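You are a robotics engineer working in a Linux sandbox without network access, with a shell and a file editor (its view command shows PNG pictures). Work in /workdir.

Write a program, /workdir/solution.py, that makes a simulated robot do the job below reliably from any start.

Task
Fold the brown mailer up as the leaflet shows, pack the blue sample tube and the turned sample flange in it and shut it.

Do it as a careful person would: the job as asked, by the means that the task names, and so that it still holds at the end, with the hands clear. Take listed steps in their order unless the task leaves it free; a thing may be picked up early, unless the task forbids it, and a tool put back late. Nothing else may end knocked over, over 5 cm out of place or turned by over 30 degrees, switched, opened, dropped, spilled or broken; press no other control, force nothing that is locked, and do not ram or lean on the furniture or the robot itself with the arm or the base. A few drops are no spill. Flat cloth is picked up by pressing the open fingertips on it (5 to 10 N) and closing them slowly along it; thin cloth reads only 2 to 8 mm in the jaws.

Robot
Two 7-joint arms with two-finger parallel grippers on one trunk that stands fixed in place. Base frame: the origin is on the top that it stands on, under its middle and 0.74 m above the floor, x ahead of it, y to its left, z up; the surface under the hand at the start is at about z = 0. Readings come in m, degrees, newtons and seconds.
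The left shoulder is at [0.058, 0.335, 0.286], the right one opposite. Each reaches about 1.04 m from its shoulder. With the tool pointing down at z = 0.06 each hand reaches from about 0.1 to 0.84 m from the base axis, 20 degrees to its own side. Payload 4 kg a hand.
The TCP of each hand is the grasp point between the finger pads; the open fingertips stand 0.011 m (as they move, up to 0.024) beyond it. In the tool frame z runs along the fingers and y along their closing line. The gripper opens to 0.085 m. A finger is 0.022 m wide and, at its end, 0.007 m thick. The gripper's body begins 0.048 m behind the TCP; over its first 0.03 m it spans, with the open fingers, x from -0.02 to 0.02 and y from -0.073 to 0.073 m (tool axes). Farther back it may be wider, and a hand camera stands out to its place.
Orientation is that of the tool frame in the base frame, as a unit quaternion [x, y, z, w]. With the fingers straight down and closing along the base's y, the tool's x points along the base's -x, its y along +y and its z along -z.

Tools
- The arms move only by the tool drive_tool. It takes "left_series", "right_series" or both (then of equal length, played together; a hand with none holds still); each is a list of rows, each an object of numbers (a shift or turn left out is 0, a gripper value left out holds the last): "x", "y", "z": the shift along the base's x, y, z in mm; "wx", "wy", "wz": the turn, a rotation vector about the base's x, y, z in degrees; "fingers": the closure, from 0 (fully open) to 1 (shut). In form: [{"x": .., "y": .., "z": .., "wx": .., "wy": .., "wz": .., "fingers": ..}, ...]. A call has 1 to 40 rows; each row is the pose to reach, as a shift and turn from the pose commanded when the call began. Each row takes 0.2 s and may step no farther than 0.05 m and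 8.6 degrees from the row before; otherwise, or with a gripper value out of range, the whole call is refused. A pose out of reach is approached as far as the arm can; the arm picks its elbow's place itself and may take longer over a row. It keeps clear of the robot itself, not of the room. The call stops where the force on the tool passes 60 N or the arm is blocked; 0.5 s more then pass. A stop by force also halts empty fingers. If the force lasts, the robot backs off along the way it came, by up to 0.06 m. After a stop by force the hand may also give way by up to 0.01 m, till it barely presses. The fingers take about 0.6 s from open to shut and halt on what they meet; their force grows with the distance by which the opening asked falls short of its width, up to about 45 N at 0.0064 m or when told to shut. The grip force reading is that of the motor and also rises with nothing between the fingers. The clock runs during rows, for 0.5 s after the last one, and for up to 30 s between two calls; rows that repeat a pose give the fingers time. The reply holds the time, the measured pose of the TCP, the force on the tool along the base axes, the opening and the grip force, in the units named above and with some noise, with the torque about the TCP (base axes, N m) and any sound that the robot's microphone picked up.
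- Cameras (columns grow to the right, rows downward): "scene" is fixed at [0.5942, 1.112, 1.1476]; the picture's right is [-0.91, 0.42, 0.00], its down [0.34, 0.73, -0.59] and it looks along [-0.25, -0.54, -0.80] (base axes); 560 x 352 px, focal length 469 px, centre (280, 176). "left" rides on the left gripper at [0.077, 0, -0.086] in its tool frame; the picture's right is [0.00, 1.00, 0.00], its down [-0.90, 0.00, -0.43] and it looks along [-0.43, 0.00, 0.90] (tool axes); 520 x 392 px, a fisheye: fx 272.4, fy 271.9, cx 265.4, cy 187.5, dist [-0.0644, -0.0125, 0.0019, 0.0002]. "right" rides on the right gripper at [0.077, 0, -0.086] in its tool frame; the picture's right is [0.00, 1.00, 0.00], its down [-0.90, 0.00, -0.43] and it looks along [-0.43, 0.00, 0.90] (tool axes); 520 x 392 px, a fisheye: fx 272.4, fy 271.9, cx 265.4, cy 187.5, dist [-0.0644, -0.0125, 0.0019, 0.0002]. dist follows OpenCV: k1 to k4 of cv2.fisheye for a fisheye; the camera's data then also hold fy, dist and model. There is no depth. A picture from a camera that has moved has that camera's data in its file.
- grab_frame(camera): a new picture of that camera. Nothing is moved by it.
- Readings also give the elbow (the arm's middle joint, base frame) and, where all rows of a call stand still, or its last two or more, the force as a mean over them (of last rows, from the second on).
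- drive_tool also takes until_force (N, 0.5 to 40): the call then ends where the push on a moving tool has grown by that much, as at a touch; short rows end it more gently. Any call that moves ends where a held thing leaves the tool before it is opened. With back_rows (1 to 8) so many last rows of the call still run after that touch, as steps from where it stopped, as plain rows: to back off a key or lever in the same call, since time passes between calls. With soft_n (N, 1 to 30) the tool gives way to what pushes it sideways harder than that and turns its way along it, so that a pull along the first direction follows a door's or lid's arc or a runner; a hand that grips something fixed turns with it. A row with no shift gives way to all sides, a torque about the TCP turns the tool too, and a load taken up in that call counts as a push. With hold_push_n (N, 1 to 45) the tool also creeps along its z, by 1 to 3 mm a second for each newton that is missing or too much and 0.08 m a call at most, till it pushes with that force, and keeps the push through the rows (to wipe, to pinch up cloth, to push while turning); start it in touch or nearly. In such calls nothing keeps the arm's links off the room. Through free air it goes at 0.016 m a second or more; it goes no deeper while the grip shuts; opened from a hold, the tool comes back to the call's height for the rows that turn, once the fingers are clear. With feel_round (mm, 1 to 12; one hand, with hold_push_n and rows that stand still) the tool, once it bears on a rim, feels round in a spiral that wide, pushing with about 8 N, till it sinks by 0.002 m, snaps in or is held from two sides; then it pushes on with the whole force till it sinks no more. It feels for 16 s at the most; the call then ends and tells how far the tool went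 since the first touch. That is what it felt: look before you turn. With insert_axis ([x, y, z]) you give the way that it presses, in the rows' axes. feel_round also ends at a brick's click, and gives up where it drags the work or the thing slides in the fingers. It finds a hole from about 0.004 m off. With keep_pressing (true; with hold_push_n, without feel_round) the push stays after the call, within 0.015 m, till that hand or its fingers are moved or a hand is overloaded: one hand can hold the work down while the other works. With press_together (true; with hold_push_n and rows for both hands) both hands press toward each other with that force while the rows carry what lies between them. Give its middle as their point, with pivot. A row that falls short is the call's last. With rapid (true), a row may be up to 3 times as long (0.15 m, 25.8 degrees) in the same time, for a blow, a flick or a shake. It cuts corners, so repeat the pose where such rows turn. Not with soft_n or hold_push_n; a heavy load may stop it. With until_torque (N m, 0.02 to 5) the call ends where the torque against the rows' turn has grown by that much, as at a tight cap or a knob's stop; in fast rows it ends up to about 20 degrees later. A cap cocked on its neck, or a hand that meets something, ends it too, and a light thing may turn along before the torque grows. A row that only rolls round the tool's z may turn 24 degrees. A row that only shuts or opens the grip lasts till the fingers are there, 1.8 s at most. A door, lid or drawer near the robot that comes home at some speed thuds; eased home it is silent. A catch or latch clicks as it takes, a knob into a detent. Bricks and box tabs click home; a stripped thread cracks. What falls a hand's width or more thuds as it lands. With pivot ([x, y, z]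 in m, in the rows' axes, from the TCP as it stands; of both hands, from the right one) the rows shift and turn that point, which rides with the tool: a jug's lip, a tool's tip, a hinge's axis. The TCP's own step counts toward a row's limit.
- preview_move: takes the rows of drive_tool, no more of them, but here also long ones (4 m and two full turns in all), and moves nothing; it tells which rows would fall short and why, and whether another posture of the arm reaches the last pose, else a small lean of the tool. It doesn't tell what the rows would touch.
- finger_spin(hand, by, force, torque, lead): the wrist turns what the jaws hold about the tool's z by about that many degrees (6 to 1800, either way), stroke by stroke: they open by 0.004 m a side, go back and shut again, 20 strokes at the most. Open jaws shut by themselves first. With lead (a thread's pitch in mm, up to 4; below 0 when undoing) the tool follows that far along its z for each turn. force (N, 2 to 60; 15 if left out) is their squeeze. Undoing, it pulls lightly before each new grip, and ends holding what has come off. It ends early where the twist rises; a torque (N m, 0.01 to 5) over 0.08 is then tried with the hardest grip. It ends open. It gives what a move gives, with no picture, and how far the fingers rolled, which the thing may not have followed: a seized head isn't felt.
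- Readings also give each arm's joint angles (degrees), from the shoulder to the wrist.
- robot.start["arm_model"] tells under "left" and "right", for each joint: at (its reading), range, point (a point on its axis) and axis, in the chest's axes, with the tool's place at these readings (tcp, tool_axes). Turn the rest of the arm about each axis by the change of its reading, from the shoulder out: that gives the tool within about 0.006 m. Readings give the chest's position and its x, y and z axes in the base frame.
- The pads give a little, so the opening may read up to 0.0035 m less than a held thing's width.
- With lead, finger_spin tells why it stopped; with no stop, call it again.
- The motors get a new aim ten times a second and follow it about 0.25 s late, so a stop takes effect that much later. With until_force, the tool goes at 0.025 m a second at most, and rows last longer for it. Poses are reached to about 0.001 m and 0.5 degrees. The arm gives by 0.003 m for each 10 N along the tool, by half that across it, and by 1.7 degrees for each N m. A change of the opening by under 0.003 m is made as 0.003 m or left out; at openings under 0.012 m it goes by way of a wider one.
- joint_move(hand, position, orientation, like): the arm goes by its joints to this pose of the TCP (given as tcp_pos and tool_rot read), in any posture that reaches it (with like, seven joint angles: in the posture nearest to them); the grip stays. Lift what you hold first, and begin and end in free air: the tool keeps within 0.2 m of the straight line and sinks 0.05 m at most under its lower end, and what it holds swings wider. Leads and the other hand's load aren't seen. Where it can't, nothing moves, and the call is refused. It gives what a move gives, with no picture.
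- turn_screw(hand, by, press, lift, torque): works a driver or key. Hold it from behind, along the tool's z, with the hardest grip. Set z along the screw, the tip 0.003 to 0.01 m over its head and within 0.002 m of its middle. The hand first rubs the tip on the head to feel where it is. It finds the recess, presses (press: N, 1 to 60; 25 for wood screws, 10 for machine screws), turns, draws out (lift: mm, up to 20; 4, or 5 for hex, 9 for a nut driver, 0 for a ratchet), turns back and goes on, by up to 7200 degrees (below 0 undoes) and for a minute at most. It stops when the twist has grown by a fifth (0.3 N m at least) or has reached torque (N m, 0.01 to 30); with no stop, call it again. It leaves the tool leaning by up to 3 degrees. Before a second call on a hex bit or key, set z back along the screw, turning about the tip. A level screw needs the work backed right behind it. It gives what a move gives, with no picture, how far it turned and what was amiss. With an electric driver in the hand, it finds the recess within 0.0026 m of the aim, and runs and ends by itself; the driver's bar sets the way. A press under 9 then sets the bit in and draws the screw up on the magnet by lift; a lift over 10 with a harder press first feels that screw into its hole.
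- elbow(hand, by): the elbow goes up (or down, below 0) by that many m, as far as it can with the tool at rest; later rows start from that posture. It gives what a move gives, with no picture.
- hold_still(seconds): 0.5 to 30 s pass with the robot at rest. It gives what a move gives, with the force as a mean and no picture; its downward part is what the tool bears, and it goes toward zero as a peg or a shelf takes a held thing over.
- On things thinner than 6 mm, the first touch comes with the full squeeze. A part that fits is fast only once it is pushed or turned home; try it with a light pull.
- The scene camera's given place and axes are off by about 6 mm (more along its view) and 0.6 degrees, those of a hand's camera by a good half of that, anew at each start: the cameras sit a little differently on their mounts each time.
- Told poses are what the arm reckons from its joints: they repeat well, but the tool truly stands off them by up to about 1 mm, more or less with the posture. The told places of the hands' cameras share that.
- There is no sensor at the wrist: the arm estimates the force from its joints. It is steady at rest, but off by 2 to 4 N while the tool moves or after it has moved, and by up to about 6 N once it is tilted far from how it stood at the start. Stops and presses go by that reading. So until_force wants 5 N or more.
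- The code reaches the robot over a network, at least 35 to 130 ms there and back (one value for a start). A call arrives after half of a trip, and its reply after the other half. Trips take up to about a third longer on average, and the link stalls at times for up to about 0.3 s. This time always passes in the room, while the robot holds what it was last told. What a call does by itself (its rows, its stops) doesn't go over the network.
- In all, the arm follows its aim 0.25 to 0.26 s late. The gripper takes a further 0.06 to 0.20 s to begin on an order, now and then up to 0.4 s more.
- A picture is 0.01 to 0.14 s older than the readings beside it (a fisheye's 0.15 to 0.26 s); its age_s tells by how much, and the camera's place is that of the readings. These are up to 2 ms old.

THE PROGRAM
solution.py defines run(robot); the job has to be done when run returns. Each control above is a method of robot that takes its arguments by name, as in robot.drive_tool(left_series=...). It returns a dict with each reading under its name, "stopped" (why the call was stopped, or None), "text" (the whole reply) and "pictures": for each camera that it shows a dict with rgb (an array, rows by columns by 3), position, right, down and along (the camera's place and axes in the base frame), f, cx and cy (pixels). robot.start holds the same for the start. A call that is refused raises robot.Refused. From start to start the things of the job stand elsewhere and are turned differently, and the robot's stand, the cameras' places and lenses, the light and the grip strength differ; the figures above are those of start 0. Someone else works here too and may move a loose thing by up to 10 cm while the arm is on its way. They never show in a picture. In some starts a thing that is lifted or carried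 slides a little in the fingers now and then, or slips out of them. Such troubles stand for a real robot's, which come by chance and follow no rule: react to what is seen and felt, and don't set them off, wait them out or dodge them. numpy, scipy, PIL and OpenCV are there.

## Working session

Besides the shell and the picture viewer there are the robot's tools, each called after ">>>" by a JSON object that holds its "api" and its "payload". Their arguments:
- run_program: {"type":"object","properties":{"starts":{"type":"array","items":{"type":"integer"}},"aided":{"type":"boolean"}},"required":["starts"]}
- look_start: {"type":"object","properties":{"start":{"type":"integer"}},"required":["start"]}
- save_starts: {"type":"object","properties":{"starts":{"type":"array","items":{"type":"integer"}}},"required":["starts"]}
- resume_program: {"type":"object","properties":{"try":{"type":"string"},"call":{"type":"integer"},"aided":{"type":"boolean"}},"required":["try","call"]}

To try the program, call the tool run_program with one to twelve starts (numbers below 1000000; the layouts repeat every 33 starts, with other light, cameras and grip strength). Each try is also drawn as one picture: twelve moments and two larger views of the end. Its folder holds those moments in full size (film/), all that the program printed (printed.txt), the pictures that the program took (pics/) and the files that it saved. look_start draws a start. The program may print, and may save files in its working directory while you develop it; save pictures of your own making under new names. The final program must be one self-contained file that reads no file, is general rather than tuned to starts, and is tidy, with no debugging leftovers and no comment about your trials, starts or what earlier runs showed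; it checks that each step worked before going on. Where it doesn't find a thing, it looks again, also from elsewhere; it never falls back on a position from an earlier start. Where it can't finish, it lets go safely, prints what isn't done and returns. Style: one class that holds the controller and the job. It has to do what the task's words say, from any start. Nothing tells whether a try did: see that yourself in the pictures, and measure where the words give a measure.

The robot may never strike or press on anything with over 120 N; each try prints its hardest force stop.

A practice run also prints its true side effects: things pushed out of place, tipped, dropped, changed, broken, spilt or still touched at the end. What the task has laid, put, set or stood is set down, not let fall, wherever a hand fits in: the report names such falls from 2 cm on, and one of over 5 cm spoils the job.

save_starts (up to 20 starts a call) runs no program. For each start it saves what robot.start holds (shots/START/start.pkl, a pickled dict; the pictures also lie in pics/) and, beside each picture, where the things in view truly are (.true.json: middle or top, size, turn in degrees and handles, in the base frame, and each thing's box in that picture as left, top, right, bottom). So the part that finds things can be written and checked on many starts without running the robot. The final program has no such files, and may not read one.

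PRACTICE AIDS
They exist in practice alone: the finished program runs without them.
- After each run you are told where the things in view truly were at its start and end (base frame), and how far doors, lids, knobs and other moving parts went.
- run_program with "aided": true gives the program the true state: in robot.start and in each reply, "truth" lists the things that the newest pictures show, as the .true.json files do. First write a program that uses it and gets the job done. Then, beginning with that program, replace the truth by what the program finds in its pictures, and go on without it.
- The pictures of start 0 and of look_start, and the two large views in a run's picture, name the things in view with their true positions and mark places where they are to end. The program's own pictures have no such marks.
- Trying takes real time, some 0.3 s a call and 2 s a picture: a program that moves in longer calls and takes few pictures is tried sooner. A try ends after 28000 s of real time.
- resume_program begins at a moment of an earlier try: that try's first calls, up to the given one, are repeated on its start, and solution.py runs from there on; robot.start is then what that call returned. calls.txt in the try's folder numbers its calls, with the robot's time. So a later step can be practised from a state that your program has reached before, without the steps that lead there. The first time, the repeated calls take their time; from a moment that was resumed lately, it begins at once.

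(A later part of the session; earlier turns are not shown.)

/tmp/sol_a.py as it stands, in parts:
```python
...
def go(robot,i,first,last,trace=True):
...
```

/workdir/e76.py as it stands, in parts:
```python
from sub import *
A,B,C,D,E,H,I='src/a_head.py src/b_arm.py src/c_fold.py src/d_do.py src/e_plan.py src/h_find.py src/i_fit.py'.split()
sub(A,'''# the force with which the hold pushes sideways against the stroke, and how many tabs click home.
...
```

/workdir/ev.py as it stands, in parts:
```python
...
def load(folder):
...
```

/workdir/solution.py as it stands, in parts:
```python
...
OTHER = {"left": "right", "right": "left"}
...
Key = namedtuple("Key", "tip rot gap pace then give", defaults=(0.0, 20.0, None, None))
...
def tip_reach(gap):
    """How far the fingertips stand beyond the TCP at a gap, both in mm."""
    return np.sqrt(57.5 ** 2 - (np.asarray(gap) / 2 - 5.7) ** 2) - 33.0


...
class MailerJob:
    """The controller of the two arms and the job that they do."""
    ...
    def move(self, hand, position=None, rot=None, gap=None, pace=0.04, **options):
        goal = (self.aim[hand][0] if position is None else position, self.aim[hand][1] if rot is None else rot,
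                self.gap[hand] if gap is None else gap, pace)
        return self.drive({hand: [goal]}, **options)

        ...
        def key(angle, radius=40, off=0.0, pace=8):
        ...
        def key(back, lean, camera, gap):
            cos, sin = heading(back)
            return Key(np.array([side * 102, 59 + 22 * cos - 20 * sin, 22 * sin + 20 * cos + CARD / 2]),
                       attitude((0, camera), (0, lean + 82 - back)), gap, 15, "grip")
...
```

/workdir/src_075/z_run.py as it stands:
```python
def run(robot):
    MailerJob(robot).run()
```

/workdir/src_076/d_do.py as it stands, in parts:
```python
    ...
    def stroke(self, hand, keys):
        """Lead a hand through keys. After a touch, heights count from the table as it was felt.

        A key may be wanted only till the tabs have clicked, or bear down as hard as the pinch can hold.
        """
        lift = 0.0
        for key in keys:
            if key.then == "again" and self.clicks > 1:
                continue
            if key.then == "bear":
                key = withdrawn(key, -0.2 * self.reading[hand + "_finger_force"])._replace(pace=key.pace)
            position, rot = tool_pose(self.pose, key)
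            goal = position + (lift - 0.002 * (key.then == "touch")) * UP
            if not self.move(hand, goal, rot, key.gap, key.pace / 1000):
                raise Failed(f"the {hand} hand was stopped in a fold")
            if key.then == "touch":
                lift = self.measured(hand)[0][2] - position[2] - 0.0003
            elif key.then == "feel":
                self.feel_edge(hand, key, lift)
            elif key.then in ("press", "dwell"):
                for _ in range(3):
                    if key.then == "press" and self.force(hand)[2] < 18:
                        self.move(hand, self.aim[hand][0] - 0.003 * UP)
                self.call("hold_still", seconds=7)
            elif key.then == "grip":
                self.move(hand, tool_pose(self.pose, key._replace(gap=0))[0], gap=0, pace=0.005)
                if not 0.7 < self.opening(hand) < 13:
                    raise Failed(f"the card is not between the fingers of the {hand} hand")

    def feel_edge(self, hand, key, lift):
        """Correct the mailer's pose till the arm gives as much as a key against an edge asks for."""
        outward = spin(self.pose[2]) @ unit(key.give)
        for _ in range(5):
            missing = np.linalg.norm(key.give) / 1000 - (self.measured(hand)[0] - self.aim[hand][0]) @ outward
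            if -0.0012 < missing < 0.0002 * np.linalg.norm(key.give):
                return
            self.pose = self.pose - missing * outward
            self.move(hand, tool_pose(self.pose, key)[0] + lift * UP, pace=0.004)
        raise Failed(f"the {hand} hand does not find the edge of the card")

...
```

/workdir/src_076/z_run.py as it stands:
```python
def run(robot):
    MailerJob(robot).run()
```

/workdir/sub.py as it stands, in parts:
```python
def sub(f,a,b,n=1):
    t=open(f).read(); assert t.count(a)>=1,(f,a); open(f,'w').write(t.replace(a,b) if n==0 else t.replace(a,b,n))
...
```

```bash
cd /workdir; export OMP_NUM_THREADS=1; cp -r src src_077; python - <<'E'
from sub import sub
sub('src/d_do.py','''            if not self.move(hand, goal, rot, key.gap, key.pace / 1000):
''','''            if not self.move_beside_holder(hand, goal, rot, key.gap, key.pace / 1000):
''')
sub('src/d_do.py','''    def feel_edge(self''','''    def move_beside_holder(self, hand, *goal):
        """Move a hand. Where a jolt on the holding hand stops it and makes that one let off, the hold is
        taken up once more and the move goes on, since a half folded blank may tip over when it is let go."""
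        holder, hold = self.holder, self.aim.get(self.holder)
        if self.move(hand, *goal):
            return True
        return (holder == OTHER[hand] and f"({holder} hand): the force" in self.reading["stopped"]
                and np.linalg.norm(self.aim[holder][0] - hold[0]) < 0.03
                and self.move(holder, *hold, pace=0.005) and self.move(hand, *goal))

    def feel_edge(self''')
E
python build.py src/z_run.py; diff final_077.py solution.py; cat > t_jolt.py <<'E'
import pickle,glob,numpy as np
from scipy.spatial.transform import Rotation
import solution as m
class R:
    class Refused(Exception): pass
    def __init__(s,stops):
        s.start=pickle.load(open(sorted(glob.glob('shots/*/start.pkl'))[0],'rb')); s.now=dict(s.start); s.stops=list(stops); s.log=[]
    def drive_tool(s,**kw):
        stop=s.stops.pop(0) if s.stops else None; s.now=dict(s.now)
        for h in m.HANDS:
            rows=kw.get(h+'_series')
            if rows:
                r=rows[len(rows)//2 if stop else -1]; s.now[h+'_tcp_pos']=(np.array(s.now[h+'_tcp_pos'])+[r[k]/1000 for k in 'xyz']).tolist(); s.log.append((h,len(rows),[round(rows[-1][k]) for k in 'xyz'],bool(stop)))
            elif stop: s.now[h+'_tcp_pos']=(np.array(s.now[h+'_tcp_pos'])+[0,0,0.012]).tolist()
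        s.now.update(stopped=stop,text=''); return s.now
S=lambda h:f'stopped in row 8 ({h} hand): the force on the tool passed its limit at 60 N (the readings are from after the stop); the commanded pose is now the measured one'
for name,holder,stops in (('none','right',[]),('jolt','right',[S('right')]),('twice','right',[S('right'),None,S('right')]),('worker','right',[S('left')]),('no holder',None,[S('left')])):
    r=R(stops); j=m.MailerJob(r); j.chunk_size=lambda h,rows:len(rows); j.holder=holder; j.pose=np.zeros(3)
    p,rot=j.aim['left']; key=m.Key(p*1000+[0,60,0]+rot[:,2]*m.tip_reach(0),rot,0,10)
    try: j.stroke('left',[key]); out='ok'
    except m.Failed as e: out=str(e)
    print(name,'->',out,r.log)
E
python t_jolt.py; awk 'length>120' solution.py | wc -l
```

```text
1135c1135
<             if not self.move(hand, goal, rot, key.gap, key.pace / 1000):
---
>             if not self.move_beside_holder(hand, goal, rot, key.gap, key.pace / 1000):
1149a1150,1159
> 
>     def move_beside_holder(self, hand, *goal):
>         """Move a hand. Where a jolt on the holding hand stops it and makes that one let off, the hold is
>         taken up once more and the move goes on, since a half folded blank may tip over when it is let go."""
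>         holder, hold = self.holder, self.aim.get(self.holder)
>         if self.move(hand, *goal):
>             return True
>         return (holder == OTHER[hand] and f"({holder} hand): the force" in self.reading["stopped"]
>                 and np.linalg.norm(self.aim[holder][0] - hold[0]) < 0.03
>                 and self.move(holder, *hold, pace=0.005) and self.move(hand, *goal))
none -> ok [('left', 6, [0, 60, 0], False)]
jolt -> ok [('left', 6, [0, 60, 0], True), ('right', 3, [0, 0, -12], False), ('left', 5, [0, 20, 0], False)]
twice -> the left hand was stopped in a fold [('left', 6, [0, 60, 0], True), ('right', 3, [0, 0, -12], False), ('left', 5, [0, 20, 0], True)]
worker -> the left hand was stopped in a fold [('left', 6, [0, 60, 0], True)]
no holder -> the left hand was stopped in a fold [('left', 6, [0, 60, 0], True)]
0
```

>>> {"api": "run_program", "payload": {"starts": [241,235]}}

```text
start 241: the program ran to its end; ended at 1458 s after 825 calls; force stops 1, the hardest at 60 N; side effects: none; picture: runs/079_start241/film.png
truly, at the start (base frame, m): brown mailer middle [0.31, 0.385, 0.002], turned -156.0 degrees; blue sample tube middle [0.544, 0.576, 0.01], turned -81.0 degrees; brown mailer inside top [0.311, 0.382, 0.003], turned -156.0 degrees; turned sample flange middle [0.223, 0.1, 0.009], turned 7.0 degrees; brown mailer tuck flap middle [0.417, 0.143, 0.002], turned to -0.0 degrees (shut 90.0, open 0.0); brown mailer left front ear middle [0.389, 0.518, 0.002], turned to -0.0 degrees (shut 90.0, open 0.0); brown mailer left inner wall middle [0.496, 0.468, 0.002], turned to 0.0 degrees (shut 90.0, open 0.0); brown mailer left wall top middle [0.465, 0.454, 0.002], turned to 0.0 degrees (shut 90.0, open 0.0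); brown mailer left outer wall middle [0.433, 0.44, 0.002], turned to -0.0 degrees (shut 90.0, open 0.0); brown mailer right lid wing middle [0.277, 0.174, 0.002], turned to 0.0 degrees (shut 90.0, open 0.0); brown mailer lid middle [0.382, 0.221, 0.002], turned to -0.0 degrees (shut 90.0, open 0.0); leaflet middle [0.638, 0.164, 0.133], turned -120.0 degrees; brown mailer front wall middle [0.273, 0.468, 0.002], turned to 0.0 degrees (shut 90.0, open 0.0); brown mailer left back ear middle [0.461, 0.355, 0.002], turned to 0.0 degrees (shut 90.0, open 0.0); brown mailer left lid wing middle [0.488, 0.268, 0.002], turned to 0.0 degrees (shut 90.0, open 0.0); brown mailer right back ear middle [0.23, 0.253, 0.002], turned to 0.0 degrees (shut 90.0, open 0.0)
truly, at the end (base frame, m): brown mailer left wall top middle [0.394, 0.203, 0.065], turned to 87.6 degrees (shut 90.0, open 0.0); brown mailer left lid wing middle [0.388, 0.208, 0.039], turned to 89.1 degrees (shut 90.0, open 0.0); brown mailer left inner wall middle [0.391, 0.205, 0.034], turned to 91.8 degrees (shut 90.0, open 0.0); brown mailer left outer wall middle [0.396, 0.2, 0.033], turned to 89.6 degrees (shut 90.0, open 0.0); brown mailer lid middle [0.321, 0.272, 0.062], turned to 91.1 degrees (shut 90.0, open 0.0); brown mailer back wall middle [0.281, 0.23, 0.033], turned to 91.2 degrees (shut 90.0, open 0.0); brown mailer front wall middle [0.363, 0.315, 0.033], turned to 89.2 degrees (shut 90.0, open 0.0); brown mailer right wall top middle [0.249, 0.341, 0.064], turned to 91.3 degrees (shut 90.0, open 0.0); leaflet middle [0.638, 0.164, 0.133], turned -120.0 degrees; brown mailer right lid wing middle [0.255, 0.335, 0.039], turned to 89.0 degrees (shut 90.0, open 0.0); brown mailer right inner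 wall middle [0.252, 0.339, 0.033], turned to 88.0 degrees (shut 90.0, open 0.0); brown mailer right outer wall middle [0.247, 0.343, 0.033], turned to 89.6 degrees (shut 90.0, open 0.0)
truly, parts that move: brown mailer tuck flap turns from 90 (shut) to 0 (open) degrees: -0 at the start, -32.2 to 123.6 on the way, 88.5 at the end; brown mailer left front ear turns from 90 (shut) to 0 (open) degrees: -0 at the start, -27.9 to 145.3 on the way, 89.5 at the end; brown mailer left inner wall turns from 90 (shut) to 0 (open) degrees: 0 at the start, 0 to 109.8 on the way, 91.8 at the end; brown mailer left wall top turns from 90 (shut) to 0 (open) degrees: 0 at the start, -0.6 to 95.2 on the way, 87.6 at the end; brown mailer left outer wall turns from 90 (shut) to 0 (open) degrees: -0 at the start, -0.1 to 91 on the way, 89.6 at the end; brown mailer right lid wing turns from 90 (shut) to 0 (open) degrees: 0 at the start, 0 to 145.7 on the way, 89 at the end; brown mailer lid turns from 90 (shut) to 0 (open) degrees: -0 at the start, -62.5 to 91.1 on the way, 91.1 at the end; brown mailer front wall turns from 90 (shut) to 0 (open) degrees: 0 at the start, 0 to 147.1 on the way, 89.2 at the end
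Trouble: the right hand met something on its way.
The mailer is folded, packed and shut.

start 235: the program ran to its end; ended at 1363 s after 789 calls; force stops 0; side effects: none; picture: runs/079_start235/film.png
truly, at the start (base frame, m): brown mailer middle [0.251, 0.201, 0.002], turned 120.0 degrees; blue sample tube middle [0.213, 0.524, 0.01], turned 81.0 degrees; brown mailer inside top [0.248, 0.199, 0.003], turned 120.0 degrees; turned sample flange middle [0.041, -0.167, 0.009], turned 124.0 degrees; brown mailer left inner wall middle [0.352, 0.024, 0.002], turned to 0.0 degrees (shut 90.0, open 0.0); brown mailer left wall top middle [0.335, 0.053, 0.002], turned to 0.0 degrees (shut 90.0, open 0.0); brown mailer left outer wall middle [0.318, 0.084, 0.002], turned to -0.0 degrees (shut 90.0, open 0.0); leaflet middle [0.519, 0.226, 0.133], turned -81.0 degrees; brown mailer left front ear middle [0.391, 0.136, 0.002], turned to -0.0 degrees (shut 90.0, open 0.0); brown mailer left back ear middle [0.236, 0.047, 0.002], turned to 0.0 degrees (shut 90.0, open 0.0); brown mailer front wall middle [0.329, 0.246, 0.002], turned to 0.0 degrees (shut 90.0, open 0.0); brown mailer left lid wing middle [0.152, 0.011, 0.002], turned to 0.0 degrees (shut 90.0, open 0.0); tape measure middle [0.54, 0.71, 0.033], turned -120.0 degrees; brown mailer back wall middle [0.172, 0.156, 0.002], turned to -0.0 degrees (shut 90.0, open 0.0); brown mailer right front ear middle [0.266, 0.355, 0.002], turned to -0.0 degrees (shut 90.0, open 0.0); brown mailer lid middle [0.095, 0.112, 0.002], turned to -0.0 degrees (shut 90.0, open 0.0)
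truly, at the end (base frame, m): brown mailer right wall top middle [0.327, 0.012, 0.065], turned to 88.8 degrees (shut 90.0, open 0.0); brown mailer right lid wing middle [0.323, 0.019, 0.039], turned to 89.0 degrees (shut 90.0, open 0.0); brown mailer right inner wall middle [0.325, 0.015, 0.034], turned to 90.5 degrees (shut 90.0, open 0.0); brown mailer right outer wall middle [0.33, 0.01, 0.033], turned to 89.6 degrees (shut 90.0, open 0.0); brown mailer lid middle [0.263, 0.089, 0.062], turned to 91.2 degrees (shut 90.0, open 0.0); brown mailer left wall top middle [0.198, 0.166, 0.065], turned to 89.4 degrees (shut 90.0, open 0.0); brown mailer back wall middle [0.308, 0.127, 0.033], turned to 91.1 degrees (shut 90.0, open 0.0); brown mailer front wall middle [0.217, 0.051, 0.033], turned to 89.3 degrees (shut 90.0, open 0.0); brown mailer left inner wall middle [0.201, 0.163, 0.034], turned to 89.9 degrees (shut 90.0, open 0.0); brown mailer left outer wall middle [0.196, 0.168, 0.033], turned to 89.6 degrees (shut 90.0, open 0.0); leaflet middle [0.519, 0.226, 0.133], turned -81.0 degrees
truly, parts that move: brown mailer left inner wall turns from 90 (shut) to 0 (open) degrees: 0 at the start, 0 to 107.7 on the way, 89.9 at the end; brown mailer left wall top turns from 90 (shut) to 0 (open) degrees: 0 at the start, 0 to 98 on the way, 89.4 at the end; brown mailer left outer wall turns from 90 (shut) to 0 (open) degrees: -0 at the start, -0 to 90.6 on the way, 89.6 at the end; brown mailer left front ear turns from 90 (shut) to 0 (open) degrees: -0 at the start, -43.3 to 145.7 on the way, 89.5 at the end; brown mailer left back ear turns from 90 (shut) to 0 (open) degrees: 0 at the start, -39.4 to 142.6 on the way, 89.5 at the end; brown mailer front wall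 turns from 90 (shut) to 0 (open) degrees: 0 at the start, 0 to 150.7 on the way, 89.3 at the end; brown mailer left lid wing turns from 90 (shut) to 0 (open) degrees: 0 at the start, 0 to 145.3 on the way, 89 at the end; brown mailer back wall turns from 90 (shut) to 0 (open) degrees: -0 at the start, -0.1 to 149.7 on the way, 91.1 at the end
The mailer is folded, packed and shut.
```

```bash
cd /workdir; cmp solution.py runs/079_start241/solution.py && echo same; grep -cE "pickle|open\(|truth" solution.py; grep -E "^class |^def run" solution.py; python - <<'E'
import glob,os,cv2,numpy as np
rows=[]
for d in ('runs/079_start241','runs/079_start235'):
    f=sorted(glob.glob(d+'/pics/*.png'),key=lambda p:int(os.path.basename(p).split('_')[0]))
    s=[i for i,p in enumerate(f) if 'scene' in p]
    rows.append(np.hstack([cv2.resize(cv2.imread(p),(440,320)) for p in (f[s[-2]+1],f[-2],f[-1])]))
cv2.imwrite('/tmp/inside.png',np.vstack(rows))
E
```

```text
same
0
class Failed(Exception):
class MailerJob:
def run(robot):
```

View /tmp/inside.png

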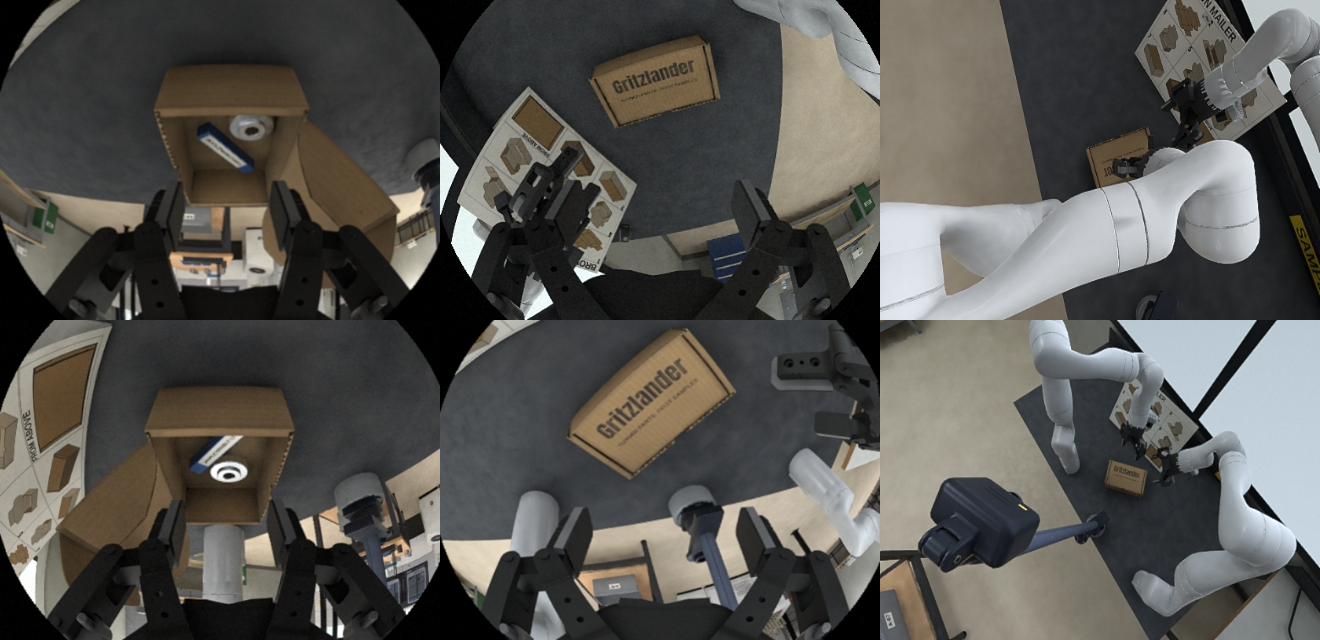

